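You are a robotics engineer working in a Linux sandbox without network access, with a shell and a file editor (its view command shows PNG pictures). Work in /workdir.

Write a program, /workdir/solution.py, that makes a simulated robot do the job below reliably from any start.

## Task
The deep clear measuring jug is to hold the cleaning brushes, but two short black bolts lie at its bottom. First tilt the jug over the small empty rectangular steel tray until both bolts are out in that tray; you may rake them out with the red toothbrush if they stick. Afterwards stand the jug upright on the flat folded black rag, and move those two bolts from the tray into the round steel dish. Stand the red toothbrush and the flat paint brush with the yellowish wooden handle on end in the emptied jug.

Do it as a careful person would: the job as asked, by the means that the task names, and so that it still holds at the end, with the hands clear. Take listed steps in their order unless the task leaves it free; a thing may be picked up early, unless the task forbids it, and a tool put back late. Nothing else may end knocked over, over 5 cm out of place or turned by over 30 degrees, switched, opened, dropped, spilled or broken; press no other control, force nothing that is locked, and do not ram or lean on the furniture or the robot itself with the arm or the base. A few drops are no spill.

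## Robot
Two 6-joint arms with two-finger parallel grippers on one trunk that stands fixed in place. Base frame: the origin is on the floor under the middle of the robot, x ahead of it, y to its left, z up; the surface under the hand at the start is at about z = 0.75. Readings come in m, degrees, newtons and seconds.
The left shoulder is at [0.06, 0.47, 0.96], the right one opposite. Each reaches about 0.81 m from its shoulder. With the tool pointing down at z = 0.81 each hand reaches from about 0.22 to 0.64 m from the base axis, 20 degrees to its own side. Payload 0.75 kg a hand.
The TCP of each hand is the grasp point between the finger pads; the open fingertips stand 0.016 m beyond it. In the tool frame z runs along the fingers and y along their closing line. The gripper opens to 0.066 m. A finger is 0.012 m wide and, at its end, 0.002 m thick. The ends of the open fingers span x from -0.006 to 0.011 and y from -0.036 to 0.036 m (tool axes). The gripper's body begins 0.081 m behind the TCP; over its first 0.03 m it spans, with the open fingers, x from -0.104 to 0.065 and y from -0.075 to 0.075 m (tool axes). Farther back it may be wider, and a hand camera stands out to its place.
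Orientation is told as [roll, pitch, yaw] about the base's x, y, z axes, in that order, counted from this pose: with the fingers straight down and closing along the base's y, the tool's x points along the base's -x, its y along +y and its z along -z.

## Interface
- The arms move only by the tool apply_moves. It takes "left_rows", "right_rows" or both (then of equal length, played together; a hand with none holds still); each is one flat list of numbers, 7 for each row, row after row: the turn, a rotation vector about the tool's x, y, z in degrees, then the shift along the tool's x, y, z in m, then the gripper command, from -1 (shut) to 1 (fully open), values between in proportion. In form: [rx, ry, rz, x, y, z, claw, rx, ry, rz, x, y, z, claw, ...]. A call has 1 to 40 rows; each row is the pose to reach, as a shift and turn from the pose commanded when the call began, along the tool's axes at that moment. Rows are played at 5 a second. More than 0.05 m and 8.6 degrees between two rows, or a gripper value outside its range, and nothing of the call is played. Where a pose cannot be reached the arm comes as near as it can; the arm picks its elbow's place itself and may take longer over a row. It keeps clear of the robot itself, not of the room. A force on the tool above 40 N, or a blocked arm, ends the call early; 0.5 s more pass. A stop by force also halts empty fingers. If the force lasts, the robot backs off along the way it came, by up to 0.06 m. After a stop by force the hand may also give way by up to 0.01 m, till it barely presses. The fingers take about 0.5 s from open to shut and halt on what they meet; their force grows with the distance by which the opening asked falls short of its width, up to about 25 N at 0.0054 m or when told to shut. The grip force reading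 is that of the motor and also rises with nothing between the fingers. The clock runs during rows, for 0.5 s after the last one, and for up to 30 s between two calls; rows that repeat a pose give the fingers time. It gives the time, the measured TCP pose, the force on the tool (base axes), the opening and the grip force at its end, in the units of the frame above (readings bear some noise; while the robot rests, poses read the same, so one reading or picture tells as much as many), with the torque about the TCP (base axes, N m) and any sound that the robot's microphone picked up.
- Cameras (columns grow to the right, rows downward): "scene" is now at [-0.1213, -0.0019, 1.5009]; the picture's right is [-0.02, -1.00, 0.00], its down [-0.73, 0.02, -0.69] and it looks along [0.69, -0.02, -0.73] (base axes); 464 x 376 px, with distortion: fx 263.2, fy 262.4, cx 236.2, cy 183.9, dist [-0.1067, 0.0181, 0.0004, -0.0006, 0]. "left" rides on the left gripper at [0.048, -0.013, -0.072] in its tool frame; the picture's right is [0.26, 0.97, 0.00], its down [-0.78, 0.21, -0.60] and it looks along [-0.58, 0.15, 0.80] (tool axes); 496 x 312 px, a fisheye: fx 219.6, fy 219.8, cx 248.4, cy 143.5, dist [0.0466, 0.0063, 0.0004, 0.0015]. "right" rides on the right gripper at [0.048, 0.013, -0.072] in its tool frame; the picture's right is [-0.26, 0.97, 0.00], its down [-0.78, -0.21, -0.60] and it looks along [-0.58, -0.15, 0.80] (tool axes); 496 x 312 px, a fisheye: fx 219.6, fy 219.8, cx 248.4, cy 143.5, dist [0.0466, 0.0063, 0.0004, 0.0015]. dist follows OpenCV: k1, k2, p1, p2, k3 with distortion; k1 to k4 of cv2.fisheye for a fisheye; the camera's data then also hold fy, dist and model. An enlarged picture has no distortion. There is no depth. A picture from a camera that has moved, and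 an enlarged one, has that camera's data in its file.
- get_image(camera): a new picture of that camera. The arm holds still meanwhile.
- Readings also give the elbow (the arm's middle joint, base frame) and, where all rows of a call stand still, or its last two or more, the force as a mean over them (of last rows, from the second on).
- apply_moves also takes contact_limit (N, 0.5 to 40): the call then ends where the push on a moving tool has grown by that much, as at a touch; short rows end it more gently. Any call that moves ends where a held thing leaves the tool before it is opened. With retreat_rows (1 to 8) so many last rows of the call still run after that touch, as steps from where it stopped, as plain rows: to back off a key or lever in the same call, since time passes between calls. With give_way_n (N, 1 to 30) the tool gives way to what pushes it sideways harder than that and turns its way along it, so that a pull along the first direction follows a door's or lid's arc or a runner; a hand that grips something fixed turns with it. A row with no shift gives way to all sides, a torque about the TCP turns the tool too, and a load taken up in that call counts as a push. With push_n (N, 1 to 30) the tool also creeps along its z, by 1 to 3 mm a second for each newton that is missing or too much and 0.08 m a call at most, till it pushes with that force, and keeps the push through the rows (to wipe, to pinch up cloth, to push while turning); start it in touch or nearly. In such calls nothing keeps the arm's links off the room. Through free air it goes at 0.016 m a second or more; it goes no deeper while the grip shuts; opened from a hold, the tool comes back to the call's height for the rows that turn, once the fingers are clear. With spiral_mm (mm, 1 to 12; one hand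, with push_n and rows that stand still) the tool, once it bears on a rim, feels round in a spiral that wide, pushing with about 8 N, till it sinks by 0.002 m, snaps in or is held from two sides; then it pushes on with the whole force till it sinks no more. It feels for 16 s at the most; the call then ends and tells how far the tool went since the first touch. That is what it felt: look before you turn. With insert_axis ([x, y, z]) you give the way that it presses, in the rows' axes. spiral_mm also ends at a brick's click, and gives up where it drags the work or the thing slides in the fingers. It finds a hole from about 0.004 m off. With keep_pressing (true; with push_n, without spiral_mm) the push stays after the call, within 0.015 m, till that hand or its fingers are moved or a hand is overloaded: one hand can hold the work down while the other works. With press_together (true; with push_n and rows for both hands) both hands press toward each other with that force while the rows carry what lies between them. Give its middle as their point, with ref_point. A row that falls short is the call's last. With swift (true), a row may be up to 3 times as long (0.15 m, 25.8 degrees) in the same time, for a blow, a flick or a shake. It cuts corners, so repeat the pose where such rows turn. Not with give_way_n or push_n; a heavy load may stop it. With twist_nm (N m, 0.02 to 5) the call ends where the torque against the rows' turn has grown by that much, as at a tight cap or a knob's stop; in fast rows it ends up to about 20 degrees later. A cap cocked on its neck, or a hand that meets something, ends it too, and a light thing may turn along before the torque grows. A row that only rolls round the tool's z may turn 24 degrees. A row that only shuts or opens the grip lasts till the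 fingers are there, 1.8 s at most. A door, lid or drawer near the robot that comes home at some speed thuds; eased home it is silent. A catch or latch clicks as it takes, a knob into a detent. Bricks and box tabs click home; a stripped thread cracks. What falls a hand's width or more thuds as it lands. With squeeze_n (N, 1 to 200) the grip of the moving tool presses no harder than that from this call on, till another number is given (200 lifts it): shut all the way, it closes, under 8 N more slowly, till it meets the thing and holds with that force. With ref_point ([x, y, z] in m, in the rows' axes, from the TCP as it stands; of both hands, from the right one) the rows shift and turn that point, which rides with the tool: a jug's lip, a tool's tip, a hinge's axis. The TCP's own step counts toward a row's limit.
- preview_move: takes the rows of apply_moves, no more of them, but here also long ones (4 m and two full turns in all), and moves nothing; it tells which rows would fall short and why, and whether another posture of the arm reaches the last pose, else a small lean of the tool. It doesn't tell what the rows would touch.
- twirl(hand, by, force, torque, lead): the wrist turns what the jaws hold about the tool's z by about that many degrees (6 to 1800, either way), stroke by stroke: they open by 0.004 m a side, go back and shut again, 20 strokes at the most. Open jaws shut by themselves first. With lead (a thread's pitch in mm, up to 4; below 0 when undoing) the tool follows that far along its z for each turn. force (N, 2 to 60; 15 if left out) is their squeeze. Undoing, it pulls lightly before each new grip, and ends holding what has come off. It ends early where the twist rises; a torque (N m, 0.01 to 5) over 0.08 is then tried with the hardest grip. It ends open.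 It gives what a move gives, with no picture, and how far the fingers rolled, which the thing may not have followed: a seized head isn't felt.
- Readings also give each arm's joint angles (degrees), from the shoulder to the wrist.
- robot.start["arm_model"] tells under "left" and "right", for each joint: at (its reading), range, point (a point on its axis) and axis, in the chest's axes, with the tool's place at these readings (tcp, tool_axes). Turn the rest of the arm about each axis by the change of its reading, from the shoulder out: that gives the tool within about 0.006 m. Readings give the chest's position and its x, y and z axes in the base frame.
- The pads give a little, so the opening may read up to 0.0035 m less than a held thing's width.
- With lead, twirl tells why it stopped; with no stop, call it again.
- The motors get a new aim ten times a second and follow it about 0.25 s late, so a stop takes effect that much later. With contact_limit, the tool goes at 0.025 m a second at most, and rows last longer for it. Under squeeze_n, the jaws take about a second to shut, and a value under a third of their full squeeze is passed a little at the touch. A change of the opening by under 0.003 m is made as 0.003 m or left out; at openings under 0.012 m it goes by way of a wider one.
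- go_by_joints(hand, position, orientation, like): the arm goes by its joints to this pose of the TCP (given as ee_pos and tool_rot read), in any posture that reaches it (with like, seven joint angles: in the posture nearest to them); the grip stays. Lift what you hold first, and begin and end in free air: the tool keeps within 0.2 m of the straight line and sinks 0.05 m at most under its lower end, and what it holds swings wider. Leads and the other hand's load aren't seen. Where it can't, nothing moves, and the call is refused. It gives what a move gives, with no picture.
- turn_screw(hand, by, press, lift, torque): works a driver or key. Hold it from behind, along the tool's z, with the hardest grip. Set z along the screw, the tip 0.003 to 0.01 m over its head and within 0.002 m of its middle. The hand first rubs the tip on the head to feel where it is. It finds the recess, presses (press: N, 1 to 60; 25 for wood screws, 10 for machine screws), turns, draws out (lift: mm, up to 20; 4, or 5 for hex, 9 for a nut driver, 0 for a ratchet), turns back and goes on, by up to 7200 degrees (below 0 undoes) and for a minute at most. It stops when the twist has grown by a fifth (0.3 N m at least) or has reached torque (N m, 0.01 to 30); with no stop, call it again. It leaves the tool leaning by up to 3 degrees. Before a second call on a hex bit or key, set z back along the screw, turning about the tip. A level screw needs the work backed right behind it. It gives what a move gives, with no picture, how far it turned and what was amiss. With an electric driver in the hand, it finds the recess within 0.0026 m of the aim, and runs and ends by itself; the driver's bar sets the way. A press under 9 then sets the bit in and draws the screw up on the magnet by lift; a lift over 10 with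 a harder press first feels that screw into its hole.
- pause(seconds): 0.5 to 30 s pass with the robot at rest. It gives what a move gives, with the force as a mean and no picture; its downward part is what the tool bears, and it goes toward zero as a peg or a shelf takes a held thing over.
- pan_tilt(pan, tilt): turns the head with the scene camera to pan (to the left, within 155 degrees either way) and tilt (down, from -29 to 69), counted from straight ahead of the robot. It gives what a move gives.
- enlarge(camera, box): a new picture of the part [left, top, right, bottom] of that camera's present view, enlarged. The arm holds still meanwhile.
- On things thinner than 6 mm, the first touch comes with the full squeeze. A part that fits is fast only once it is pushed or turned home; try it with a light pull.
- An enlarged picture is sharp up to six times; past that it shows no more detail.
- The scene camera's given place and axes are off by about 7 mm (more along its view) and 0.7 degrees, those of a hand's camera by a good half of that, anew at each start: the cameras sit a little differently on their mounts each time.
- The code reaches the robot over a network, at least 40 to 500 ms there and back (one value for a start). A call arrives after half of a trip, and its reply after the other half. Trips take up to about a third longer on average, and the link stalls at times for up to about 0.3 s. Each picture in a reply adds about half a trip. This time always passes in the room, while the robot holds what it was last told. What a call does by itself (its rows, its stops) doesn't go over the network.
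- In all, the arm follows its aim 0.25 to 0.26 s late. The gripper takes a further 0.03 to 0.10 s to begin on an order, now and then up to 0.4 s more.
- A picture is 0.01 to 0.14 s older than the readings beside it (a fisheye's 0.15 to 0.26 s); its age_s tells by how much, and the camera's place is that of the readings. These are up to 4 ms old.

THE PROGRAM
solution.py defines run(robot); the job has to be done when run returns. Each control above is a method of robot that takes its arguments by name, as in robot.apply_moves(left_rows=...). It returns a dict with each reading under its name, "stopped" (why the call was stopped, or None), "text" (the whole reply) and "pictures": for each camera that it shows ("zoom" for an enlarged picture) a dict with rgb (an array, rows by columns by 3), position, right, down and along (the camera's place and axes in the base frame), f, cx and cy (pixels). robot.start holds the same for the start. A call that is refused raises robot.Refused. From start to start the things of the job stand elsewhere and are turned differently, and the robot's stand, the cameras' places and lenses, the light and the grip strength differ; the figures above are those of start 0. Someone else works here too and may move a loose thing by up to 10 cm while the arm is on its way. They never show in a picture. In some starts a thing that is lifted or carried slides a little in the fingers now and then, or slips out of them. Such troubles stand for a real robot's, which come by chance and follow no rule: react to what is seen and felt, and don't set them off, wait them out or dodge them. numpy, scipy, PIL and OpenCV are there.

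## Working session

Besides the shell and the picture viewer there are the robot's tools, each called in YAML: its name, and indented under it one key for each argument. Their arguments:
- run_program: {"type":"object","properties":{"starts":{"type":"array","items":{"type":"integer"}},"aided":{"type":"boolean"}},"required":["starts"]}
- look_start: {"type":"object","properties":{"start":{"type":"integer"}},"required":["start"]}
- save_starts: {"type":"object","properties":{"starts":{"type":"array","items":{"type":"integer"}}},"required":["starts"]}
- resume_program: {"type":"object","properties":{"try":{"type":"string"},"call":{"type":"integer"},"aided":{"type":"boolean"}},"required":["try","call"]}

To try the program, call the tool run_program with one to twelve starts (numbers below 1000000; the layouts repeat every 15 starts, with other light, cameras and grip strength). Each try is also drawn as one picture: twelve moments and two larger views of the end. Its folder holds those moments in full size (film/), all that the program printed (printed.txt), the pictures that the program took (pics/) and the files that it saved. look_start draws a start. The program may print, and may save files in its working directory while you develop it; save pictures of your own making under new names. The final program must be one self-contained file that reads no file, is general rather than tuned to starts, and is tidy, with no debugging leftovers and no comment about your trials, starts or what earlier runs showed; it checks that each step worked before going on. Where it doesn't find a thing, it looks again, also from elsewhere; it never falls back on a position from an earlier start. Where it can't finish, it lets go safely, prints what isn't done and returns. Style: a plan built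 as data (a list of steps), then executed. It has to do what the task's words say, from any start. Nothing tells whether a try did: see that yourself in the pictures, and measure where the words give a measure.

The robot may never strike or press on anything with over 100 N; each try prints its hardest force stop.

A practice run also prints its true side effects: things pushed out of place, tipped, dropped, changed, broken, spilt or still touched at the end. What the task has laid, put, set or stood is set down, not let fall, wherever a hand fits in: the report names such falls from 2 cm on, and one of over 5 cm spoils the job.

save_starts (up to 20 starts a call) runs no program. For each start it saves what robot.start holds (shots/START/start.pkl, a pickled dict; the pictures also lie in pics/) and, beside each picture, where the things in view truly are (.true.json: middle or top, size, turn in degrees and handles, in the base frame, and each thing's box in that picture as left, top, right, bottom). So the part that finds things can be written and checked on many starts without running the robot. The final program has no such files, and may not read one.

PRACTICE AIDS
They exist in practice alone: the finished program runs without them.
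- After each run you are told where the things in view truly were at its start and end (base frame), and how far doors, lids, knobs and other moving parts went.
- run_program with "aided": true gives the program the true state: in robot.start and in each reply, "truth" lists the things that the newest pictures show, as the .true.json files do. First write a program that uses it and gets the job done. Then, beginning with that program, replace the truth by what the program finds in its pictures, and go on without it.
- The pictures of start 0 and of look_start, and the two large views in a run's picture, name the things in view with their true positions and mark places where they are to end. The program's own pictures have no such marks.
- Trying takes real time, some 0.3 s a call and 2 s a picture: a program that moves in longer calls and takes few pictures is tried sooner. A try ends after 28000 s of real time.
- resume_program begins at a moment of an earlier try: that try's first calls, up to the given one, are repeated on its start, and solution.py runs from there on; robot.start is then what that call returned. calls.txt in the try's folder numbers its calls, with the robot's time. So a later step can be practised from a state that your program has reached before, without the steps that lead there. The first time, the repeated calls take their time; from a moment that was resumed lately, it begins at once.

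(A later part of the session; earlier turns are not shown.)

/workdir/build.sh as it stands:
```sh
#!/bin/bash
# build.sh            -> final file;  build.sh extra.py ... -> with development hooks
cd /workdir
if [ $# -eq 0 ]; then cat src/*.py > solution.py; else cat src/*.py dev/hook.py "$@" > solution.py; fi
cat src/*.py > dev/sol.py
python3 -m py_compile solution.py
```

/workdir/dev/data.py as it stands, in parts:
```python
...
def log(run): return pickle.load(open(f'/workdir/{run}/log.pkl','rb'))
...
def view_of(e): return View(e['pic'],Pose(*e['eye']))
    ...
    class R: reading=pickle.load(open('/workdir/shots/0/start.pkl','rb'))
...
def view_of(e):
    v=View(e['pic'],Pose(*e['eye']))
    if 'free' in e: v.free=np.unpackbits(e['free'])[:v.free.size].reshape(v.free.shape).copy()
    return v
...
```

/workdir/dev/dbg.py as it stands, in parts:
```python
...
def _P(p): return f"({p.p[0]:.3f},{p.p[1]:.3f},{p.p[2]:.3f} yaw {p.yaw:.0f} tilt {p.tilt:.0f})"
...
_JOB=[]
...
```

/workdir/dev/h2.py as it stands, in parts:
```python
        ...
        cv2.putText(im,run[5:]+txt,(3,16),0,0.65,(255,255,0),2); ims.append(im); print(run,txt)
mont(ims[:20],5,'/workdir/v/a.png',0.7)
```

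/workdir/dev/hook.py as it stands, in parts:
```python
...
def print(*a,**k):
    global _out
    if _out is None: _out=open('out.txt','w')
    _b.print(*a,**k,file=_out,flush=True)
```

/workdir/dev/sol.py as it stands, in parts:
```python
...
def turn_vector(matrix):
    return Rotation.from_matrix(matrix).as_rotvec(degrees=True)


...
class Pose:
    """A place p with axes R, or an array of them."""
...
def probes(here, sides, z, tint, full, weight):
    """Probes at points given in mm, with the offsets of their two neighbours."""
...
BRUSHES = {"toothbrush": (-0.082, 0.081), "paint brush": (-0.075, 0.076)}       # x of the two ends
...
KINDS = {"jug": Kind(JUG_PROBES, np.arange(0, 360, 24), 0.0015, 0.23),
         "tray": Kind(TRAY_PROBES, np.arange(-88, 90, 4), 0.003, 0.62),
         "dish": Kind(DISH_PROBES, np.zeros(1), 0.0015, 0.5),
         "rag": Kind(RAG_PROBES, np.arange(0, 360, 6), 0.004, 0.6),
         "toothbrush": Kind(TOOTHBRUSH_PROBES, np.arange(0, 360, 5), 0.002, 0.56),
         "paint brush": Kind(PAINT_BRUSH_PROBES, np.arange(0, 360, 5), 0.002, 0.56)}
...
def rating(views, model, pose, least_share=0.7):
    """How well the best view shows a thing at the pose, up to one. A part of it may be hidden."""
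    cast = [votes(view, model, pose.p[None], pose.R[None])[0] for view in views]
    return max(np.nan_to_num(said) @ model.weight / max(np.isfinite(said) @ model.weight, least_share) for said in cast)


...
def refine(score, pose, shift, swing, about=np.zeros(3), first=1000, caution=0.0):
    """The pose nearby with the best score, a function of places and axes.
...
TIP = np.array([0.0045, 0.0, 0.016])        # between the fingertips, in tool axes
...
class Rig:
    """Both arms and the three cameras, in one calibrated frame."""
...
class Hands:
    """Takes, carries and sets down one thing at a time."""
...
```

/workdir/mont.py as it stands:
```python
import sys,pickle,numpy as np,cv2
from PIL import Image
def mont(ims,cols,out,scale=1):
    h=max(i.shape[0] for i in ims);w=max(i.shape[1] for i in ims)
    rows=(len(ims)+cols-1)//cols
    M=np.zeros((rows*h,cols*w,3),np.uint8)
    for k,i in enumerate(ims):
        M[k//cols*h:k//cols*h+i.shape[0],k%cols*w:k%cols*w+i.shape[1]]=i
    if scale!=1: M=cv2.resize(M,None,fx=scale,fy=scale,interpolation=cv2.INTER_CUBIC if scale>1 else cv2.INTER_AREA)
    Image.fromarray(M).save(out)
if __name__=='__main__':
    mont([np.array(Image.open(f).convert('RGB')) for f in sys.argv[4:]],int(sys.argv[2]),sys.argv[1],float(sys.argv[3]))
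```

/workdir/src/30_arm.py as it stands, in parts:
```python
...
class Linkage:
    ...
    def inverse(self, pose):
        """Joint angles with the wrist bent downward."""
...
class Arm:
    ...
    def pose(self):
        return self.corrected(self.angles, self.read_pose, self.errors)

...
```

run_program:
  starts: [101,102,103,104,105,106,107,108,109,110,111,112]

```text
start 101: the program ran to its end; ended at 940 s after 418 calls; force stops 0; side effects: none; picture: runs/027_start101/film.png
truly, at the start (base frame, m): measuring jug middle [0.45, 0.085, 0.822], turned -90.0 degrees; small steel tray middle [0.43, -0.18, 0.766], turned -90.0 degrees; folded dark rag middle [0.33, 0.436, 0.757], turned -80.0 degrees; short bolt middle [0.45, 0.107, 0.759], turned -90.0 degrees; steel parts dish middle [0.61, 0.06, 0.771], turned -92.0 degrees; old toothbrush middle [0.34, 0.008, 0.757], turned -90.0 degrees; parts brush middle [0.268, 0.023, 0.754], turned 130.0 degrees
truly, at the end (base frame, m): measuring jug middle [0.347, 0.371, 0.827], turned -40.0 degrees; small steel tray middle [0.43, -0.18, 0.766], turned -90.0 degrees; folded dark rag middle [0.33, 0.436, 0.757], turned -80.0 degrees; short bolt middle [0.601, 0.064, 0.769], turned -56.0 degrees; steel parts dish middle [0.61, 0.06, 0.771], turned -92.0 degrees; short bolt middle [0.6, 0.048, 0.769], turned 148.0 degrees; old toothbrush middle [0.337, 0.416, 0.84], turned -92.0 degrees; parts brush middle [0.317, 0.347, 0.833], turned 60.0 degrees; unwashed fork leg middle [0.283, -0.738, 0.772], turned -90.0 degrees; fork inner tube middle [0.372, -0.79, 0.762], turned 0.0 degrees; fork inner tube middle [0.412, -0.79, 0.762], turned 0.0 degrees; fork spring middle [0.457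, -0.8, 0.758], turned 0.0 degrees; green cloth middle [0.437, -0.406, 0.762], its own corners [[0.346, -0.43, 0.751], [0.424, -0.482, 0.751], [0.491, -0.372, 0.751], [0.333, -0.375, 0.751]], 46% lying open; fork spring middle [0.485, -0.8, 0.758], turned 0.0 degrees
While trying to move the second bolt into the dish: the right arm was stopped: stopped in row 14 (right hand): the held thing left the tool; the commanded pose is now the measured one.
The job is done.

start 102: the program ran to its end; ended at 1926 s after 741 calls; force stops 0; side effects: paint brush is still touched; picture: runs/027_start102/film.png
truly, at the start (base frame, m): measuring jug middle [0.45, -0.065, 0.822], turned -90.0 degrees; small steel tray middle [0.43, -0.33, 0.766], turned -90.0 degrees; folded dark rag middle [0.361, 0.134, 0.757], turned 179.0 degrees; short bolt middle [0.45, -0.042, 0.759], turned -90.0 degrees; steel parts dish middle [0.62, -0.09, 0.771], turned -169.0 degrees; old toothbrush middle [0.295, -0.047, 0.757], turned 132.0 degrees; parts brush middle [0.28, -0.207, 0.754], turned -90.0 degrees
truly, at the end (base frame, m): measuring jug middle [0.291, 0.13, 0.827], turned -139.0 degrees; small steel tray middle [0.43, -0.33, 0.766], turned -90.0 degrees; folded dark rag middle [0.361, 0.134, 0.757], turned 179.0 degrees; short bolt middle [0.607, -0.107, 0.769], turned -136.0 degrees; steel parts dish middle [0.62, -0.09, 0.771], turned -169.0 degrees; short bolt middle [0.625, -0.074, 0.769], turned 40.0 degrees; old toothbrush middle [0.29, 0.175, 0.84], turned -72.0 degrees; parts brush middle [0.219, 0.065, 0.799], turned -36.0 degrees; green cloth middle [0.437, -0.555, 0.762], its own corners [[0.346, -0.58, 0.751], [0.424, -0.632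, 0.751], [0.491, -0.522, 0.751], [0.333, -0.525, 0.751]], 46% lying open; unwashed fork leg middle [0.283, -0.888, 0.772], turned -90.0 degrees; red screwdriver middle [0.527, 0.68, 0.77], turned -32.0 degrees
truly, parts that move: blow gun trigger turns from 0 (shut) to 20 (open) degrees: -0 at the start, -0 to -0 on the way, -0 at the end
While trying to stand the toothbrush in the jug: the right arm was stopped: stopped in row 6 (right hand): the held thing left the tool; the commanded pose is now the measured one.
While trying to stand the paint brush in the jug: the paint brush cannot be found.
While trying to stand the paint brush in the jug: the paint brush cannot be found.
While trying to stand the paint brush in the jug: the paint brush cannot be found.
While trying to stand the paint brush in the jug: the paint brush cannot be found.
While trying to stand the paint brush in the jug: the paint brush cannot be found.
While trying to stand the paint brush in the jug: the paint brush cannot be found.
While trying to stand the paint brush in the jug: the paint brush cannot be found.
While trying to stand the paint brush in the jug: the paint brush cannot be found.
While trying to stand the paint brush in the jug: the paint brush cannot be found.
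Not done: stand the paint brush in the jug.

start 103: the program ran to its end; ended at 656 s after 289 calls; force stops 0; side effects: none; picture: runs/027_start103/film.png
truly, at the start (base frame, m): measuring jug middle [0.45, -0.115, 0.822], turned -90.0 degrees; small steel tray middle [0.43, -0.38, 0.766], turned -90.0 degrees; folded dark rag middle [0.399, 0.237, 0.757], turned -109.0 degrees; steel parts dish middle [0.715, -0.173, 0.771], turned -26.0 degrees; old toothbrush middle [0.292, -0.109, 0.757], turned 166.0 degrees; parts brush middle [0.28, -0.257, 0.754], turned -90.0 degrees
truly, at the end (base frame, m): measuring jug middle [0.385, 0.174, 0.827], turned -60.0 degrees; small steel tray middle [0.43, -0.38, 0.766], turned -90.0 degrees; folded dark rag middle [0.399, 0.237, 0.757], turned -109.0 degrees; short bolt middle [0.707, -0.194, 0.769], turned -163.0 degrees; steel parts dish middle [0.715, -0.173, 0.771], turned -26.0 degrees; short bolt middle [0.716, -0.146, 0.769], turned -134.0 degrees; old toothbrush middle [0.373, 0.142, 0.839], turned 86.0 degrees; parts brush middle [0.39, 0.221, 0.833], turned -115.0 degrees; green cloth middle [0.437, -0.606, 0.762], its own corners [[0.346, -0.63, 0.751], [0.424, -0.682, 0.751], [0.491, -0.572, 0.751], [0.333, -0.575, 0.751]], 46% lying open; red screwdriver middle [0.527, 0.63, 0.77], turned -32.0 degrees; unwashed fork leg middle [0.283, -0.938, 0.772], turned -90.0 degrees
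truly, parts that move: blow gun trigger turns from 0 (shut) to 20 (open) degrees: -0 at the start, -0 to -0 on the way, -0 at the end
The job is done.

start 104: the program ran to its end; ended at 592 s after 299 calls; force stops 0; side effects: none; picture: runs/027_start104/film.png
truly, at the start (base frame, m): measuring jug middle [0.45, -0.015, 0.822], turned -90.0 degrees; small steel tray middle [0.43, -0.28, 0.766], turned -90.0 degrees; folded dark rag middle [0.445, 0.23, 0.757], turned -87.0 degrees; steel parts dish middle [0.629, -0.037, 0.771], turned 3.0 degrees; old toothbrush middle [0.34, -0.091, 0.757], turned -90.0 degrees; parts brush middle [0.287, -0.087, 0.754], turned -83.0 degrees
truly, at the end (base frame, m): measuring jug middle [0.45, 0.158, 0.827], turned -61.0 degrees; small steel tray middle [0.43, -0.28, 0.766], turned -90.0 degrees; folded dark rag middle [0.445, 0.23, 0.757], turned -87.0 degrees; short bolt middle [0.645, -0.055, 0.769], turned -146.0 degrees; steel parts dish middle [0.629, -0.037, 0.771], turned 3.0 degrees; short bolt middle [0.619, -0.042, 0.769], turned 48.0 degrees; old toothbrush middle [0.466, 0.198, 0.84], turned -134.0 degrees; parts brush middle [0.421, 0.142, 0.833], turned 49.0 degrees; unwashed fork leg middle [0.283, -0.838, 0.772], turned -90.0 degrees; green cloth middle [0.437, -0.505, 0.762], its own corners [[0.346, -0.53, 0.751], [0.424, -0.582, 0.751], [0.491, -0.472, 0.751], [0.333, -0.475, 0.751]], 46% lying open; red screwdriver middle [0.527, 0.73, 0.77], turned -32.0 degrees; fork inner tube middle [0.373, -0.89, 0.762], turned 0.0 degrees
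truly, parts that move: blow gun trigger turns from 0 (shut) to 20 (open) degrees: -0 at the start, -0 to -0 on the way, -0 at the end
The job is done.

start 105: the program ran to its end; ended at 685 s after 357 calls; force stops 0; side effects: none; picture: runs/027_start105/film.png
truly, at the start (base frame, m): measuring jug middle [0.45, -0.115, 0.822], turned -90.0 degrees; small steel tray middle [0.43, -0.38, 0.766], turned -90.0 degrees; folded dark rag middle [0.397, 0.259, 0.757], turned -101.0 degrees; short bolt middle [0.45, -0.092, 0.759], turned -90.0 degrees; steel parts dish middle [0.725, -0.239, 0.771], turned -97.0 degrees; short bolt middle [0.45, -0.132, 0.759], turned -90.0 degrees; old toothbrush middle [0.34, -0.191, 0.757], turned -90.0 degrees; parts brush middle [0.27, -0.205, 0.754], turned -125.0 degrees
truly, at the end (base frame, m): measuring jug middle [0.393, 0.195, 0.827], turned -60.0 degrees; small steel tray middle [0.43, -0.38, 0.766], turned -90.0 degrees; folded dark rag middle [0.397, 0.259, 0.757], turned -101.0 degrees; short bolt middle [0.726, -0.238, 0.769], turned -176.0 degrees; steel parts dish middle [0.725, -0.239, 0.771], turned -97.0 degrees; short bolt middle [0.717, -0.257, 0.769], turned 179.0 degrees; old toothbrush middle [0.406, 0.236, 0.84], turned -120.0 degrees; parts brush middle [0.37, 0.177, 0.833], turned 67.0 degrees; green cloth middle [0.437, -0.605, 0.762], its own corners [[0.346, -0.63, 0.751], [0.424, -0.682, 0.751], [0.491, -0.572, 0.751], [0.333, -0.575, 0.751]], 46% lying open; red screwdriver middle [0.527, 0.63, 0.77], turned -32.0 degrees; unwashed fork leg middle [0.283, -0.938, 0.772], turned -90.0 degrees; ratchet handle middle [0.579, 0.722, 0.804], turned -165.0 degrees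; club hammer middle [0.662, 0.707, 0.789], turned -163.0 degrees
truly, parts that move: blow gun trigger turns from 0 (shut) to 20 (open) degrees: -0 at the start, -0 to -0 on the way, -0 at the end
The job is done.

start 106: the program ran to its end; ended at 624 s after 308 calls; force stops 0; side effects: none; picture: runs/027_start106/film.png
truly, at the start (base frame, m): measuring jug middle [0.45, -0.015, 0.822], turned -90.0 degrees; small steel tray middle [0.43, -0.28, 0.766], turned -90.0 degrees; folded dark rag middle [0.349, 0.315, 0.757], turned -55.0 degrees; short bolt middle [0.45, 0.007, 0.759], turned -90.0 degrees; steel parts dish middle [0.631, -0.041, 0.771], turned 134.0 degrees; old toothbrush middle [0.283, 0.012, 0.757], turned 150.0 degrees; parts brush middle [0.256, -0.165, 0.754], turned -112.0 degrees
truly, at the end (base frame, m): measuring jug middle [0.393, 0.272, 0.827], turned -1.0 degrees; small steel tray middle [0.431, -0.28, 0.766], turned -90.0 degrees; folded dark rag middle [0.35, 0.314, 0.757], turned -55.0 degrees; short bolt middle [0.618, -0.042, 0.769], turned -157.0 degrees; steel parts dish middle [0.631, -0.041, 0.771], turned 134.0 degrees; short bolt middle [0.632, -0.051, 0.769], turned -127.0 degrees; old toothbrush middle [0.351, 0.247, 0.84], turned 47.0 degrees; parts brush middle [0.394, 0.304, 0.833], turned -121.0 degrees; unwashed fork leg middle [0.283, -0.838, 0.772], turned -90.0 degrees; green cloth middle [0.437, -0.506, 0.762], its own corners [[0.346, -0.53, 0.751], [0.424, -0.582, 0.751], [0.491, -0.472, 0.751], [0.333, -0.475, 0.751]], 46% lying open; red screwdriver middle [0.527, 0.73, 0.77], turned -32.0 degrees; fork inner tube middle [0.372, -0.89, 0.762], turned 0.0 degrees
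truly, parts that move: blow gun trigger turns from 0 (shut) to 20 (open) degrees: -0 at the start, -0 to -0 on the way, -0 at the end
The job is done.

start 107: the program ran to its end; ended at 700 s after 367 calls; force stops 0; side effects: none; picture: runs/027_start107/film.png
truly, at the start (base frame, m): measuring jug middle [0.45, -0.115, 0.822], turned -90.0 degrees; small steel tray middle [0.43, -0.38, 0.766], turned -90.0 degrees; folded dark rag middle [0.362, 0.16, 0.757], turned 18.0 degrees; steel parts dish middle [0.713, -0.179, 0.771], turned -47.0 degrees; old toothbrush middle [0.34, -0.191, 0.757], turned -90.0 degrees; parts brush middle [0.28, -0.257, 0.754], turned -90.0 degrees
truly, at the end (base frame, m): measuring jug middle [0.419, 0.17, 0.827], turned -59.0 degrees; small steel tray middle [0.43, -0.38, 0.766], turned -90.0 degrees; folded dark rag middle [0.362, 0.16, 0.757], turned 18.0 degrees; short bolt middle [0.731, -0.158, 0.769], turned -120.0 degrees; steel parts dish middle [0.713, -0.179, 0.771], turned -47.0 degrees; short bolt middle [0.698, -0.191, 0.769], turned -161.0 degrees; old toothbrush middle [0.435, 0.21, 0.84], turned -135.0 degrees; parts brush middle [0.251, -0.361, 0.754], turned -94.0 degrees; green cloth middle [0.437, -0.605, 0.762], its own corners [[0.346, -0.63, 0.751], [0.424, -0.682, 0.751], [0.491, -0.572, 0.751], [0.333, -0.575, 0.751]], 46% lying open; red screwdriver middle [0.527, 0.63, 0.77], turned -32.0 degrees; unwashed fork leg middle [0.283, -0.938, 0.772], turned -90.0 degrees; ratchet handle middle [0.579, 0.722, 0.804], turned -165.0 degrees; club hammer middle [0.662, 0.707, 0.789], turned -163.0 degrees
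truly, parts that move: blow gun trigger turns from 0 (shut) to 20 (open) degrees: -0 at the start, -0 to -0 on the way, -0 at the end
While trying to stand the paint brush in the jug: the fingers missed the paint brush.
While trying to stand the paint brush in the jug: no hand can take the paint brush where it lies.
While trying to stand the paint brush in the jug: no hand can take the paint brush where it lies.
While trying to stand the paint brush in the jug: no hand can take the paint brush where it lies.
While trying to stand the paint brush in the jug: no hand can take the paint brush where it lies.
While trying to stand the paint brush in the jug: no hand can take the paint brush where it lies.
While trying to stand the paint brush in the jug: no hand can take the paint brush where it lies.
While trying to stand the paint brush in the jug: no hand can take the paint brush where it lies.
While trying to stand the paint brush in the jug: no hand can take the paint brush where it lies.
While trying to stand the paint brush in the jug: no hand can take the paint brush where it lies.
Not done: stand the paint brush in the jug.

start 108: the program ran to its end; ended at 686 s after 326 calls; force stops 0; side effects: none; picture: runs/027_start108/film.png
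truly, at the start (base frame, m): measuring jug middle [0.45, -0.015, 0.822], turned -90.0 degrees; small steel tray middle [0.43, -0.28, 0.766], turned -90.0 degrees; folded dark rag middle [0.349, 0.338, 0.757], turned -61.0 degrees; steel parts dish middle [0.711, -0.215, 0.771], turned -90.0 degrees; old toothbrush middle [0.281, -0.036, 0.757], turned -125.0 degrees; parts brush middle [0.239, -0.225, 0.754], turned -89.0 degrees
truly, at the end (base frame, m): measuring jug middle [0.377, 0.276, 0.827], turned -71.0 degrees; small steel tray middle [0.43, -0.28, 0.766], turned -90.0 degrees; folded dark rag middle [0.349, 0.337, 0.757], turned -61.0 degrees; short bolt middle [0.711, -0.221, 0.769], turned -139.0 degrees; steel parts dish middle [0.711, -0.215, 0.771], turned -90.0 degrees; short bolt middle [0.696, -0.214, 0.769], turned -161.0 degrees; old toothbrush middle [0.394, 0.321, 0.84], turned -124.0 degrees; parts brush middle [0.348, 0.262, 0.833], turned 45.0 degrees; unwashed fork leg middle [0.283, -0.838, 0.772], turned -90.0 degrees; green cloth middle [0.437, -0.506, 0.762], its own corners [[0.346, -0.53, 0.751], [0.424, -0.582, 0.751], [0.491, -0.472, 0.751], [0.333, -0.475, 0.751]], 46% lying open; red screwdriver middle [0.527, 0.73, 0.77], turned -32.0 degrees; fork inner tube middle [0.372, -0.89, 0.762], turned 0.0 degrees
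The job is done.

start 109: the program ran to its end; ended at 913 s after 419 calls; force stops 0; side effects: none; picture: runs/027_start109/film.png
truly, at the start (base frame, m): measuring jug middle [0.45, -0.015, 0.822], turned -90.0 degrees; small steel tray middle [0.43, -0.28, 0.766], turned -90.0 degrees; folded dark rag middle [0.36, 0.291, 0.757], turned -129.0 degrees; steel parts dish middle [0.631, -0.071, 0.771], turned 11.0 degrees; old toothbrush middle [0.291, 0.008, 0.757], turned 141.0 degrees; parts brush middle [0.279, -0.106, 0.754], turned -155.0 degrees
truly, at the end (base frame, m): measuring jug middle [0.333, 0.242, 0.827], turned -53.0 degrees; small steel tray middle [0.43, -0.28, 0.766], turned -90.0 degrees; folded dark rag middle [0.356, 0.292, 0.757], turned -130.0 degrees; short bolt middle [0.619, -0.063, 0.769], turned -149.0 degrees; steel parts dish middle [0.631, -0.071, 0.771], turned 11.0 degrees; short bolt middle [0.623, -0.081, 0.769], turned -148.0 degrees; old toothbrush middle [0.301, 0.228, 0.84], turned 47.0 degrees; parts brush middle [0.339, 0.288, 0.833], turned -116.0 degrees; unwashed fork leg middle [0.283, -0.838, 0.772], turned -90.0 degrees; green cloth middle [0.437, -0.505, 0.762], its own corners [[0.346, -0.53, 0.751], [0.424, -0.582, 0.751], [0.491, -0.472, 0.751], [0.333, -0.475, 0.751]], 46% lying open; red screwdriver middle [0.527, 0.73, 0.77], turned -32.0 degrees; fork inner tube middle [0.373, -0.89, 0.762], turned 0.0 degrees
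While trying to stand the toothbrush in the jug: no hand can take the toothbrush where it has to go.
While trying to stand the paint brush in the jug: the right arm was stopped: stopped in row 7 (right hand): the held thing left the tool; the commanded pose is now the measured one.
While trying to stand the paint brush in the jug: the right hand cannot reach [ 0.37 -0.08  0.96].
While trying to stand the paint brush in the jug: the left arm was stopped: stopped in row 5 (left hand): the held thing left the tool; the commanded pose is now the measured one.
The job is done.

start 110: the program ran to its end; ended at 839 s after 395 calls; force stops 0; side effects: none; picture: runs/027_start110/film.png
truly, at the start (base frame, m): measuring jug middle [0.45, -0.015, 0.822], turned -90.0 degrees; small steel tray middle [0.43, -0.28, 0.766], turned -90.0 degrees; folded dark rag middle [0.343, 0.282, 0.757], turned 167.0 degrees; steel parts dish middle [0.642, -0.065, 0.771], turned -93.0 degrees; old toothbrush middle [0.295, 0.038, 0.757], turned 0.0 degrees; parts brush middle [0.276, -0.117, 0.754], turned 176.0 degrees
truly, at the end (base frame, m): measuring jug middle [0.311, 0.295, 0.827], turned -1.0 degrees; small steel tray middle [0.43, -0.28, 0.766], turned -90.0 degrees; folded dark rag middle [0.343, 0.282, 0.757], turned 167.0 degrees; short bolt middle [0.636, -0.075, 0.769], turned -148.0 degrees; steel parts dish middle [0.642, -0.065, 0.771], turned -93.0 degrees; short bolt middle [0.623, -0.071, 0.769], turned -155.0 degrees; old toothbrush middle [0.316, 0.329, 0.84], turned -120.0 degrees; parts brush middle [0.265, 0.267, 0.834], turned 45.0 degrees; unwashed fork leg middle [0.283, -0.838, 0.772], turned -90.0 degrees; green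 cloth middle [0.437, -0.505, 0.762], its own corners [[0.346, -0.53, 0.751], [0.424, -0.582, 0.751], [0.491, -0.472, 0.751], [0.333, -0.475, 0.751]], 46% lying open; red screwdriver middle [0.527, 0.73, 0.77], turned -32.0 degrees; fork inner tube middle [0.373, -0.89, 0.762], turned 0.0 degrees
truly, parts that move: blow gun trigger turns from 0 (shut) to 20 (open) degrees: -0 at the start, -0 to -0 on the way, -0 at the end
While trying to stand the paint brush in the jug: no hand can take the paint brush where it has to go.
The job is done.

start 111: the program ran to its end; ended at 683 s after 324 calls; force stops 0; side effects: none; picture: runs/027_start111/film.png
truly, at the start (base frame, m): measuring jug middle [0.45, -0.015, 0.822], turned -90.0 degrees; small steel tray middle [0.47, -0.266, 0.766], turned 177.0 degrees; folded dark rag middle [0.353, 0.28, 0.757], turned -33.0 degrees; short bolt middle [0.45, 0.008, 0.759], turned -90.0 degrees; steel parts dish middle [0.707, -0.151, 0.771], turned -125.0 degrees; old toothbrush middle [0.34, -0.091, 0.757], turned -90.0 degrees; parts brush middle [0.276, -0.107, 0.754], turned 90.0 degrees
truly, at the end (base frame, m): measuring jug middle [0.399, 0.231, 0.827], turned -91.0 degrees; small steel tray middle [0.471, -0.266, 0.766], turned 177.0 degrees; folded dark rag middle [0.353, 0.279, 0.757], turned -33.0 degrees; short bolt middle [0.69, -0.139, 0.769], turned -157.0 degrees; steel parts dish middle [0.707, -0.151, 0.771], turned -125.0 degrees; short bolt middle [0.695, -0.165, 0.769], turned -159.0 degrees; old toothbrush middle [0.41, 0.278, 0.839], turned -118.0 degrees; parts brush middle [0.38, 0.22, 0.832], turned 47.0 degrees; unwashed fork leg middle [0.283, -0.838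, 0.772], turned -90.0 degrees; green cloth middle [0.437, -0.505, 0.762], its own corners [[0.346, -0.53, 0.751], [0.424, -0.582, 0.751], [0.491, -0.472, 0.751], [0.333, -0.475, 0.751]], 46% lying open; red screwdriver middle [0.527, 0.73, 0.77], turned -32.0 degrees; fork inner tube middle [0.373, -0.89, 0.762], turned 0.0 degrees
truly, parts that move: blow gun trigger turns from 0 (shut) to 20 (open) degrees: -0 at the start, -0 to -0 on the way, -0 at the end
The job is done.

start 112: the program ran to its end; ended at 600 s after 273 calls; force stops 0; side effects: none; picture: runs/027_start112/film.png
truly, at the start (base frame, m): measuring jug middle [0.45, -0.015, 0.822], turned -90.0 degrees; small steel tray middle [0.43, -0.28, 0.766], turned -90.0 degrees; folded dark rag middle [0.383, 0.216, 0.757], turned 6.0 degrees; steel parts dish middle [0.702, -0.147, 0.771], turned 81.0 degrees; old toothbrush middle [0.34, -0.078, 0.757], turned -84.0 degrees; parts brush middle [0.275, -0.1, 0.754], turned -140.0 degrees
truly, at the end (base frame, m): measuring jug middle [0.45, 0.225, 0.827], turned -2.0 degrees; small steel tray middle [0.43, -0.28, 0.766], turned -90.0 degrees; folded dark rag middle [0.383, 0.216, 0.757], turned 6.0 degrees; short bolt middle [0.679, -0.152, 0.769], turned -148.0 degrees; steel parts dish middle [0.702, -0.147, 0.771], turned 81.0 degrees; short bolt middle [0.693, -0.166, 0.769], turned 179.0 degrees; old toothbrush middle [0.448, 0.257, 0.84], turned -120.0 degrees; parts brush middle [0.449, 0.191, 0.833], turned 109.0 degrees; unwashed fork leg middle [0.283, -0.838, 0.772], turned -90.0 degrees; green cloth middle [0.437, -0.505, 0.762], its own corners [[0.346, -0.53, 0.751], [0.424, -0.582, 0.751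], [0.491, -0.472, 0.751], [0.333, -0.475, 0.751]], 46% lying open; red screwdriver middle [0.527, 0.73, 0.77], turned -32.0 degrees; fork inner tube middle [0.373, -0.89, 0.762], turned 0.0 degrees
truly, parts that move: blow gun trigger turns from 0 (shut) to 20 (open) degrees: -0 at the start, -0 to -0 on the way, -0 at the end
The job is done.
```

```bash
cd /workdir/runs/027_start102 && ls; ls pics | wc -l; sed -n '236,330p' calls.txt | cut -c1-60 | awk '{printf "%s | ", $0} NR%4==0{print ""}'; ls pics | sed -n '225,235p'
```

```text
calls.txt
film
film.png
pics
printed.txt
solution.py
828
236 467.3 s apply_moves | 237 471.9 s apply_moves | 238 473.0 s apply_moves | 239 474.4 s apply_moves | 
240 475.8 s apply_moves | 241 478.1 s apply_moves | 242 483.3 s apply_moves | 243 483.4 s enlarge | 
244 484.3 s enlarge | 245 488.5 s apply_moves | 246 488.6 s enlarge | 247 503.7 s apply_moves | 
248 503.8 s enlarge | 249 504.9 s enlarge | 250 510.3 s apply_moves | 251 516.4 s apply_moves | 
252 516.6 s enlarge | 253 516.8 s get_image | 254 519.8 s apply_moves | 255 519.9 s enlarge | 
256 520.1 s get_image | 257 523.0 s apply_moves | 258 524.0 s apply_moves | 259 525.4 s apply_moves | 
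260 526.5 s apply_moves | 261 528.3 s apply_moves | 262 530.1 s apply_moves | 263 531.6 s apply_moves | 
264 536.3 s apply_moves | 265 538.9 s apply_moves | 266 539.0 s enlarge | 267 539.2 s enlarge | 
268 548.5 s apply_moves | 269 548.6 s enlarge | 270 548.8 s enlarge | 271 549.6 s enlarge | 
272 549.8 s enlarge | 273 552.6 s apply_moves | 274 556.4 s apply_moves | 275 557.5 s apply_moves | 
276 558.9 s apply_moves | 277 560.3 s apply_moves | 278 562.2 s apply_moves | 279 564.2 s apply_moves | 
280 568.1 s apply_moves | 281 568.3 s enlarge | 282 569.0 s enlarge | 283 570.9 s apply_moves | 
284 575.0 s apply_moves | 285 575.1 s enlarge | 286 582.9 s apply_moves | 287 584.3 s apply_moves | 
288 590.4 s apply_moves | 289 590.5 s enlarge | 290 602.4 s apply_moves | 291 606.3 s apply_moves | 
292 606.5 s enlarge | 293 616.7 s apply_moves | 294 616.8 s enlarge | 295 617.6 s enlarge | 
296 617.8 s enlarge | 297 618.2 s enlarge | 298 618.4 s enlarge | 299 618.6 s enlarge | 
300 618.8 s enlarge | 301 635.7 s apply_moves | 302 635.8 s enlarge | 303 636.0 s enlarge | 
304 647.2 s apply_moves | 305 649.4 s apply_moves | 306 649.5 s enlarge | 307 649.8 s get_image | 
308 656.3 s apply_moves | 309 663.0 s apply_moves | 310 663.1 s enlarge | 311 663.3 s enlarge | 
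312 672.0 s apply_moves | 313 676.3 s apply_moves | 314 676.4 s enlarge | 315 676.6 s enlarge | 
316 681.0 s apply_moves | 317 681.2 s enlarge | 318 681.4 s get_image | 319 687.4 s apply_moves | 
320 694.5 s apply_moves | 321 694.6 s enlarge | 322 694.8 s enlarge | 323 703.9 s apply_moves | 
324 704.0 s enlarge | 325 704.2 s enlarge | 326 704.4 s enlarge | 327 704.6 s enlarge | 
328 704.8 s enlarge | 329 705.0 s enlarge | 330 715.8 s enlarge | 285_zoom.json
285_zoom.png
286_zoom.json
286_zoom.png
289_zoom.json
289_zoom.png
290_left.json
290_left.png
292_zoom.json
292_zoom.png
293_left.json
```

```bash
cd /workdir/dev && cat > sheet.py <<'EOF'
import sys,glob,cv2,numpy as np,os
run,lo,hi,cols,w=sys.argv[1],*map(int,sys.argv[2:6])
fs=[f for f in sorted(glob.glob(f'/workdir/runs/{run}/pics/*.png')) if lo<=int(os.path.basename(f).split('_')[0])<=hi]
tiles=[]
for f in fs:
    im=cv2.imread(f); s=min(w/im.shape[1],0.75*w/im.shape[0]); im=cv2.resize(im,None,fx=s,fy=s,interpolation=cv2.INTER_AREA)
    t=np.zeros((int(0.75*w)+1,w+1,3),np.uint8); t[:im.shape[0],:im.shape[1]]=im; cv2.putText(t,os.path.basename(f)[:-4],(2,12),0,0.45,(0,255,255)); tiles.append(t)
while len(tiles)%cols: tiles.append(tiles[0]*0)
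cv2.imwrite('/workdir/v/a.png',np.vstack([np.hstack(tiles[i:i+cols]) for i in range(0,len(tiles),cols)])); print(len(fs))
EOF
ls ../runs/027_start102/pics | head -3; python3 sheet.py 027_start102 252 286 4 320
```

```text
000_left.json
000_left.png
000_right.json
14
```

View /workdir/v/a.png

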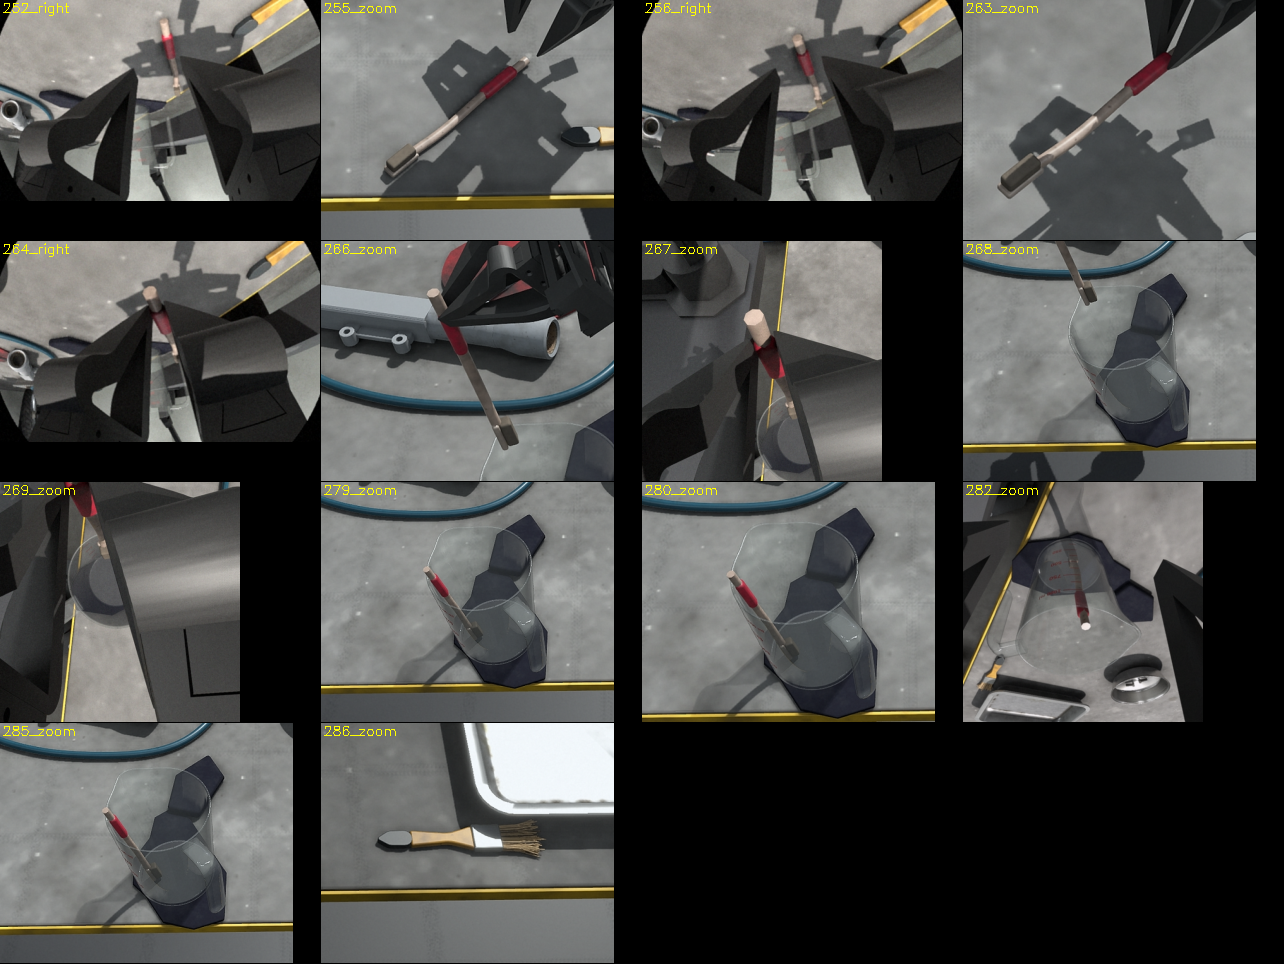

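```bash
cd /workdir/dev && python3 sheet.py 027_start102 289 326 5 256
```

```text
13
```

View /workdir/v/a.png

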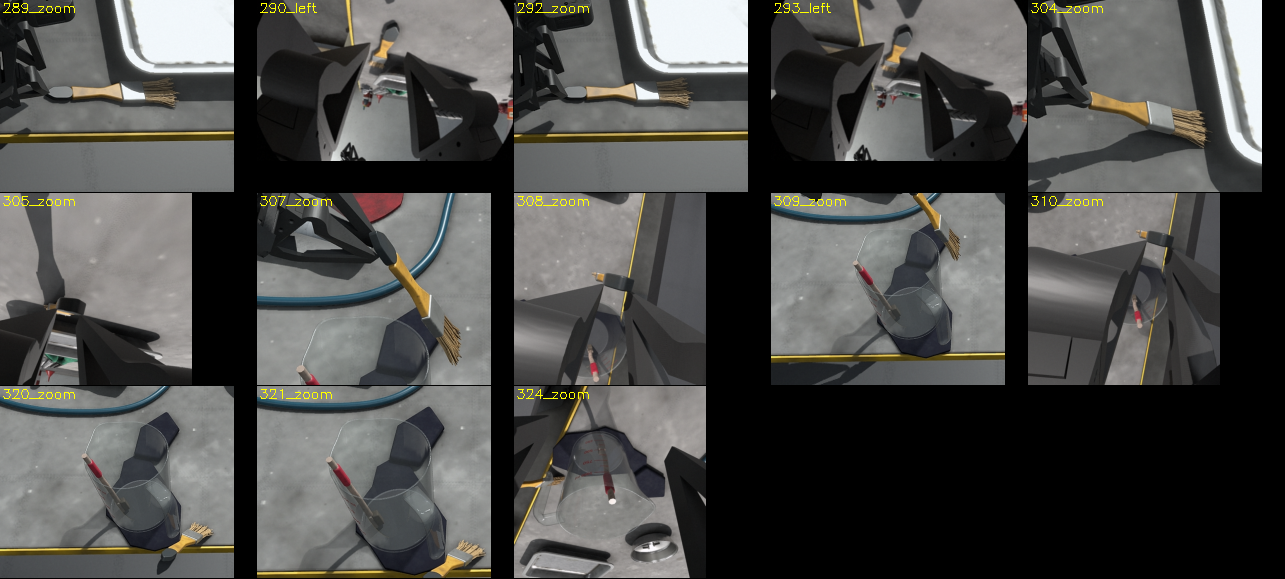

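```bash
cd /workdir/dev && export OMP_NUM_THREADS=1 OPENBLAS_NUM_THREADS=1; cat > holds.py <<'EOF'
from data import *
D=[]
for run in sorted(glob.glob('/workdir/runs/02[1356]_*')):
    L=log(run[9:])
    for a,b in zip(L,L[1:]):
        if a['tag']=='check_hold' and b['tag']=='check_hold' and a['cam']=='scene' and b['cam']!='scene' and a.get('hold') and a['hold'][1] in BRUSHES:
            D.append((run[14:],a['n'],a['hold'],[{k:e[k] for k in('pic','eye','free')} for e in (a,b)]))
pickle.dump(D,open('holds.pkl','wb')); print(len(D))
EOF
python3 holds.py; cat > h4.py <<'EOF'
from data import *
D=pickle.load(open('holds.pkl','rb')); R=[]
for run,n,h,es in D:
    views=[view_of(e) for e in es]; name=h[1]; g=Pose(h[2],h[3]); tool=Pose(h[4],h[5]); kind=KINDS[name]
    model=kind.probes._replace(points=g.inverse()(kind.probes.points))
    seat=refine(functools.partial(likeness,views,model),tool,(0.002,0.001,0.002),(1.5,5,1.5),TIP,4000,0.03)
    r=[rating([v],model,seat) for v in views]; d=tool.inverse()@seat
    R.append((max(r),*r,turn_vector(d.R)[1],(tool@g.inverse()).tilt,run,n,name))
for name in BRUSHES:
    r=[x for x in R if x[-1]==name]; a=np.array([x[:5] for x in r]); print(name,len(r),'below',(a[:,0]<0.56).sum(),'\n',np.percentile(a,[0,5,25,50,95,100],axis=0).round(2))
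    for x in sorted(r)[:7]: print('   ',np.array(x[:5]).round(2),x[5:7])
EOF
python3 h4.py
```

```text
255
toothbrush 113 below 65 
 [[  0.04   0.    -0.    -4.58   0.03]
 [  0.1    0.     0.03  -2.72   0.17]
 [  0.17   0.12   0.06  -0.99   0.31]
 [  0.44   0.42   0.1   -0.35   0.71]
 [  0.82   0.82   0.3    2.24  90.61]
 [  0.87   0.87   0.46   4.22 101.04]]
    [0.04 0.   0.04 1.02 0.24] ('026_start61', 236)
    [ 0.05  0.    0.05  1.42 99.01] ('023_start43', 210)
    [0.06 0.   0.06 0.75 0.23] ('025_start55', 250)
    [ 0.08  0.    0.08 -0.87  0.15] ('023_start40', 236)
    [ 0.08  0.08  0.06 -1.61 80.5 ] ('026_start62', 207)
    [ 0.09  0.    0.09 -0.84  0.16] ('025_start46', 210)
    [ 0.1   0.1   0.09 -1.05  0.41] ('021_start34', 238)
paint brush 142 below 19 
 [[ 0.39  0.    0.22 -3.51  0.01]
 [ 0.5   0.    0.34 -1.09  0.12]
 [ 0.61  0.    0.5  -0.29  0.3 ]
 [ 0.68  0.58  0.58  0.07  0.5 ]
 [ 0.87  0.87  0.81  4.25 81.32]
 [ 0.9   0.89  0.9   7.79 89.69]]
    [0.39 0.01 0.39 0.4  0.26] ('021_start26', 279)
    [ 0.42  0.36  0.42 -0.81 80.88] ('026_start57', 249)
    [0.43 0.02 0.43 0.14 0.52] ('025_start60', 280)
    [0.43 0.   0.43 0.07 0.6 ] ('026_start66', 291)
    [0.48 0.   0.48 4.46 0.7 ] ('023_start45', 388)
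    [ 0.49  0.4   0.49 -0.37  0.2 ] ('025_start51', 267)
    [ 0.49  0.    0.49 -0.51  0.42] ('026_start68', 269)
```

```bash
cd /workdir && cat >> dev/dbg.py <<'EOF'
_TN={'toothbrush':'old toothbrush','paint brush':'parts brush'}
_call2=Rig.call
def _call3(self,control,**a):
    r=_call2(self,control,**a)
    h=_JOB and _JOB[0].hands.hold
    if h and control=='apply_moves' and h.name in _TN:
        for t in r.get('truth') or []:
            if t['name']==_TN[h.name]:
                P=h.arm.pose@h.grasp.pose.inverse(); print('      truly',t['centre'],t['yaw'],'tilt',t.get('tilt'),'believed',_P(P))
    return r
Rig.call=_call3
_holds=Hands.holds
def _holds2(self,name):
    r=_holds(self,name); print('   holds',name,len(r),[(round(float(m),1),h.arm.name[0],h.grasp.cost) for m,h in r[:3]]); return r
Hands.holds=_holds2
EOF
./build.sh dev/dbg.py
```

```text
(no output)
```

run_program:
  starts: [102,107,109,110]
  aided: true

```text
start 102: the program ran to its end; ended at 649 s after 313 calls; force stops 0; side effects: none; picture: runs/028_start102/film.png
truly, at the start (base frame, m): measuring jug middle [0.45, -0.065, 0.822], turned -90.0 degrees; small steel tray middle [0.43, -0.33, 0.766], turned -90.0 degrees; folded dark rag middle [0.361, 0.134, 0.757], turned 179.0 degrees; short bolt middle [0.45, -0.042, 0.759], turned -90.0 degrees; steel parts dish middle [0.62, -0.09, 0.771], turned -169.0 degrees; old toothbrush middle [0.295, -0.047, 0.757], turned 132.0 degrees; parts brush middle [0.28, -0.207, 0.754], turned -90.0 degrees
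truly, at the end (base frame, m): measuring jug middle [0.296, 0.132, 0.827], turned -139.0 degrees; small steel tray middle [0.43, -0.33, 0.766], turned -90.0 degrees; folded dark rag middle [0.361, 0.134, 0.757], turned 179.0 degrees; steel parts dish middle [0.62, -0.09, 0.771], turned -169.0 degrees; old toothbrush middle [0.291, 0.131, 0.832], turned 32.0 degrees; parts brush middle [0.293, 0.157, 0.834], turned -3.0 degrees; green cloth middle [0.437, -0.555, 0.762], its own corners [[0.346, -0.58, 0.751], [0.424, -0.632, 0.751], [0.491, -0.522, 0.751], [0.333, -0.525, 0.751]], 46% lying open; unwashed fork leg middle [0.283, -0.888, 0.772], turned -90.0 degrees; red screwdriver middle [0.527, 0.68, 0.77], turned -32.0 degrees
While trying to stand the toothbrush in the jug: the right arm was stopped: stopped in row 6 (right hand): the held thing left the tool; the commanded pose is now the measured one.
The job is done.
END clock 648.5 calls 313 pictures 139 cpu 159

start 107: the program ran to its end; ended at 717 s after 340 calls; force stops 0; side effects: none; picture: runs/028_start107/film.png
truly, at the start (base frame, m): measuring jug middle [0.45, -0.115, 0.822], turned -90.0 degrees; small steel tray middle [0.43, -0.38, 0.766], turned -90.0 degrees; folded dark rag middle [0.362, 0.16, 0.757], turned 18.0 degrees; steel parts dish middle [0.713, -0.179, 0.771], turned -47.0 degrees; old toothbrush middle [0.34, -0.191, 0.757], turned -90.0 degrees; parts brush middle [0.28, -0.257, 0.754], turned -90.0 degrees
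truly, at the end (base frame, m): measuring jug middle [0.419, 0.171, 0.827], turned -59.0 degrees; small steel tray middle [0.43, -0.38, 0.766], turned -90.0 degrees; folded dark rag middle [0.362, 0.16, 0.757], turned 18.0 degrees; short bolt middle [0.704, -0.164, 0.769], turned 17.0 degrees; steel parts dish middle [0.713, -0.178, 0.771], turned -46.0 degrees; short bolt middle [0.7, -0.186, 0.769], turned 21.0 degrees; old toothbrush middle [0.434, 0.209, 0.839], turned -135.0 degrees; parts brush middle [0.387, 0.158, 0.833], turned 47.0 degrees; green cloth middle [0.437, -0.605, 0.762], its own corners [[0.346, -0.63, 0.751], [0.424, -0.682, 0.751], [0.491, -0.572, 0.751], [0.333, -0.575, 0.751]], 46% lying open; red screwdriver middle [0.527, 0.63, 0.77], turned -32.0 degrees; unwashed fork leg middle [0.283, -0.938, 0.772], turned -90.0 degrees; ratchet handle middle [0.579, 0.722, 0.804], turned -165.0 degrees; club hammer middle [0.662, 0.707, 0.789], turned -163.0 degrees
truly, parts that move: blow gun trigger turns from 0 (shut) to 20 (open) degrees: -0 at the start, -0 to -0 on the way, -0 at the end
The job is done.
END clock 717.1 calls 340 pictures 136 cpu 194

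start 109: the program ran to its end; ended at 731 s after 358 calls; force stops 0; side effects: none; picture: runs/028_start109/film.png
truly, at the start (base frame, m): measuring jug middle [0.45, -0.015, 0.822], turned -90.0 degrees; small steel tray middle [0.43, -0.28, 0.766], turned -90.0 degrees; folded dark rag middle [0.36, 0.291, 0.757], turned -129.0 degrees; steel parts dish middle [0.631, -0.071, 0.771], turned 11.0 degrees; old toothbrush middle [0.291, 0.008, 0.757], turned 141.0 degrees; parts brush middle [0.279, -0.106, 0.754], turned -155.0 degrees
truly, at the end (base frame, m): measuring jug middle [0.317, 0.231, 0.827], turned -49.0 degrees; small steel tray middle [0.43, -0.28, 0.766], turned -90.0 degrees; folded dark rag middle [0.359, 0.296, 0.757], turned -129.0 degrees; short bolt middle [0.617, -0.051, 0.769], turned -124.0 degrees; steel parts dish middle [0.631, -0.071, 0.771], turned 11.0 degrees; short bolt middle [0.614, -0.09, 0.769], turned -139.0 degrees; old toothbrush middle [0.277, 0.217, 0.84], turned 44.0 degrees; parts brush middle [0.326, 0.279, 0.833], turned -119.0 degrees; unwashed fork leg middle [0.283, -0.838, 0.772], turned -90.0 degrees; green cloth middle [0.437, -0.505, 0.762], its own corners [[0.346, -0.53, 0.751], [0.424, -0.582, 0.751], [0.491, -0.472, 0.751], [0.333, -0.475, 0.751]], 46% lying open; red screwdriver middle [0.527, 0.73, 0.77], turned -32.0 degrees; fork inner tube middle [0.373, -0.89, 0.762], turned 0.0 degrees
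truly, parts that move: blow gun trigger turns from 0 (shut) to 20 (open) degrees: -0 at the start, -0 to -0 on the way, -0 at the end
While trying to stand the toothbrush in the jug: the right arm was stopped: stopped in row 5 (right hand): the held thing left the tool; the commanded pose is now the measured one.
The job is done.
END clock 731.0 calls 358 pictures 153 cpu 166

start 110: the program ran to its end; ended at 745 s after 375 calls; force stops 0; side effects: none; picture: runs/028_start110/film.png
truly, at the start (base frame, m): measuring jug middle [0.45, -0.015, 0.822], turned -90.0 degrees; small steel tray middle [0.43, -0.28, 0.766], turned -90.0 degrees; folded dark rag middle [0.343, 0.282, 0.757], turned 167.0 degrees; steel parts dish middle [0.642, -0.065, 0.771], turned -93.0 degrees; old toothbrush middle [0.295, 0.038, 0.757], turned 0.0 degrees; parts brush middle [0.276, -0.117, 0.754], turned 176.0 degrees
truly, at the end (base frame, m): measuring jug middle [0.301, 0.291, 0.827], turned -42.0 degrees; small steel tray middle [0.43, -0.28, 0.766], turned -90.0 degrees; folded dark rag middle [0.339, 0.284, 0.757], turned 166.0 degrees; short bolt middle [0.636, -0.066, 0.769], turned -163.0 degrees; steel parts dish middle [0.642, -0.065, 0.771], turned -93.0 degrees; short bolt middle [0.635, -0.08, 0.769], turned -159.0 degrees; old toothbrush middle [0.306, 0.334, 0.84], turned -120.0 degrees; parts brush middle [0.278, 0.272, 0.832], turned 62.0 degrees; unwashed fork leg middle [0.283, -0.838, 0.772], turned -90.0 degrees; green cloth middle [0.437, -0.505, 0.762], its own corners [[0.346, -0.53, 0.751], [0.424, -0.582, 0.751], [0.491, -0.472, 0.751], [0.333, -0.475, 0.751]], 46% lying open; red screwdriver middle [0.527,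 0.73, 0.77], turned -32.0 degrees; fork inner tube middle [0.373, -0.89, 0.762], turned 0.0 degrees
truly, parts that move: blow gun trigger turns from 0 (shut) to 20 (open) degrees: -0 at the start, -0 to -0 on the way, -0 at the end
While trying to stand the paint brush in the jug: the left arm was stopped: stopped in row 5 (left hand): the held thing left the tool; the commanded pose is now the measured one.
The job is done.
END clock 745.4 calls 375 pictures 155 cpu 218
```

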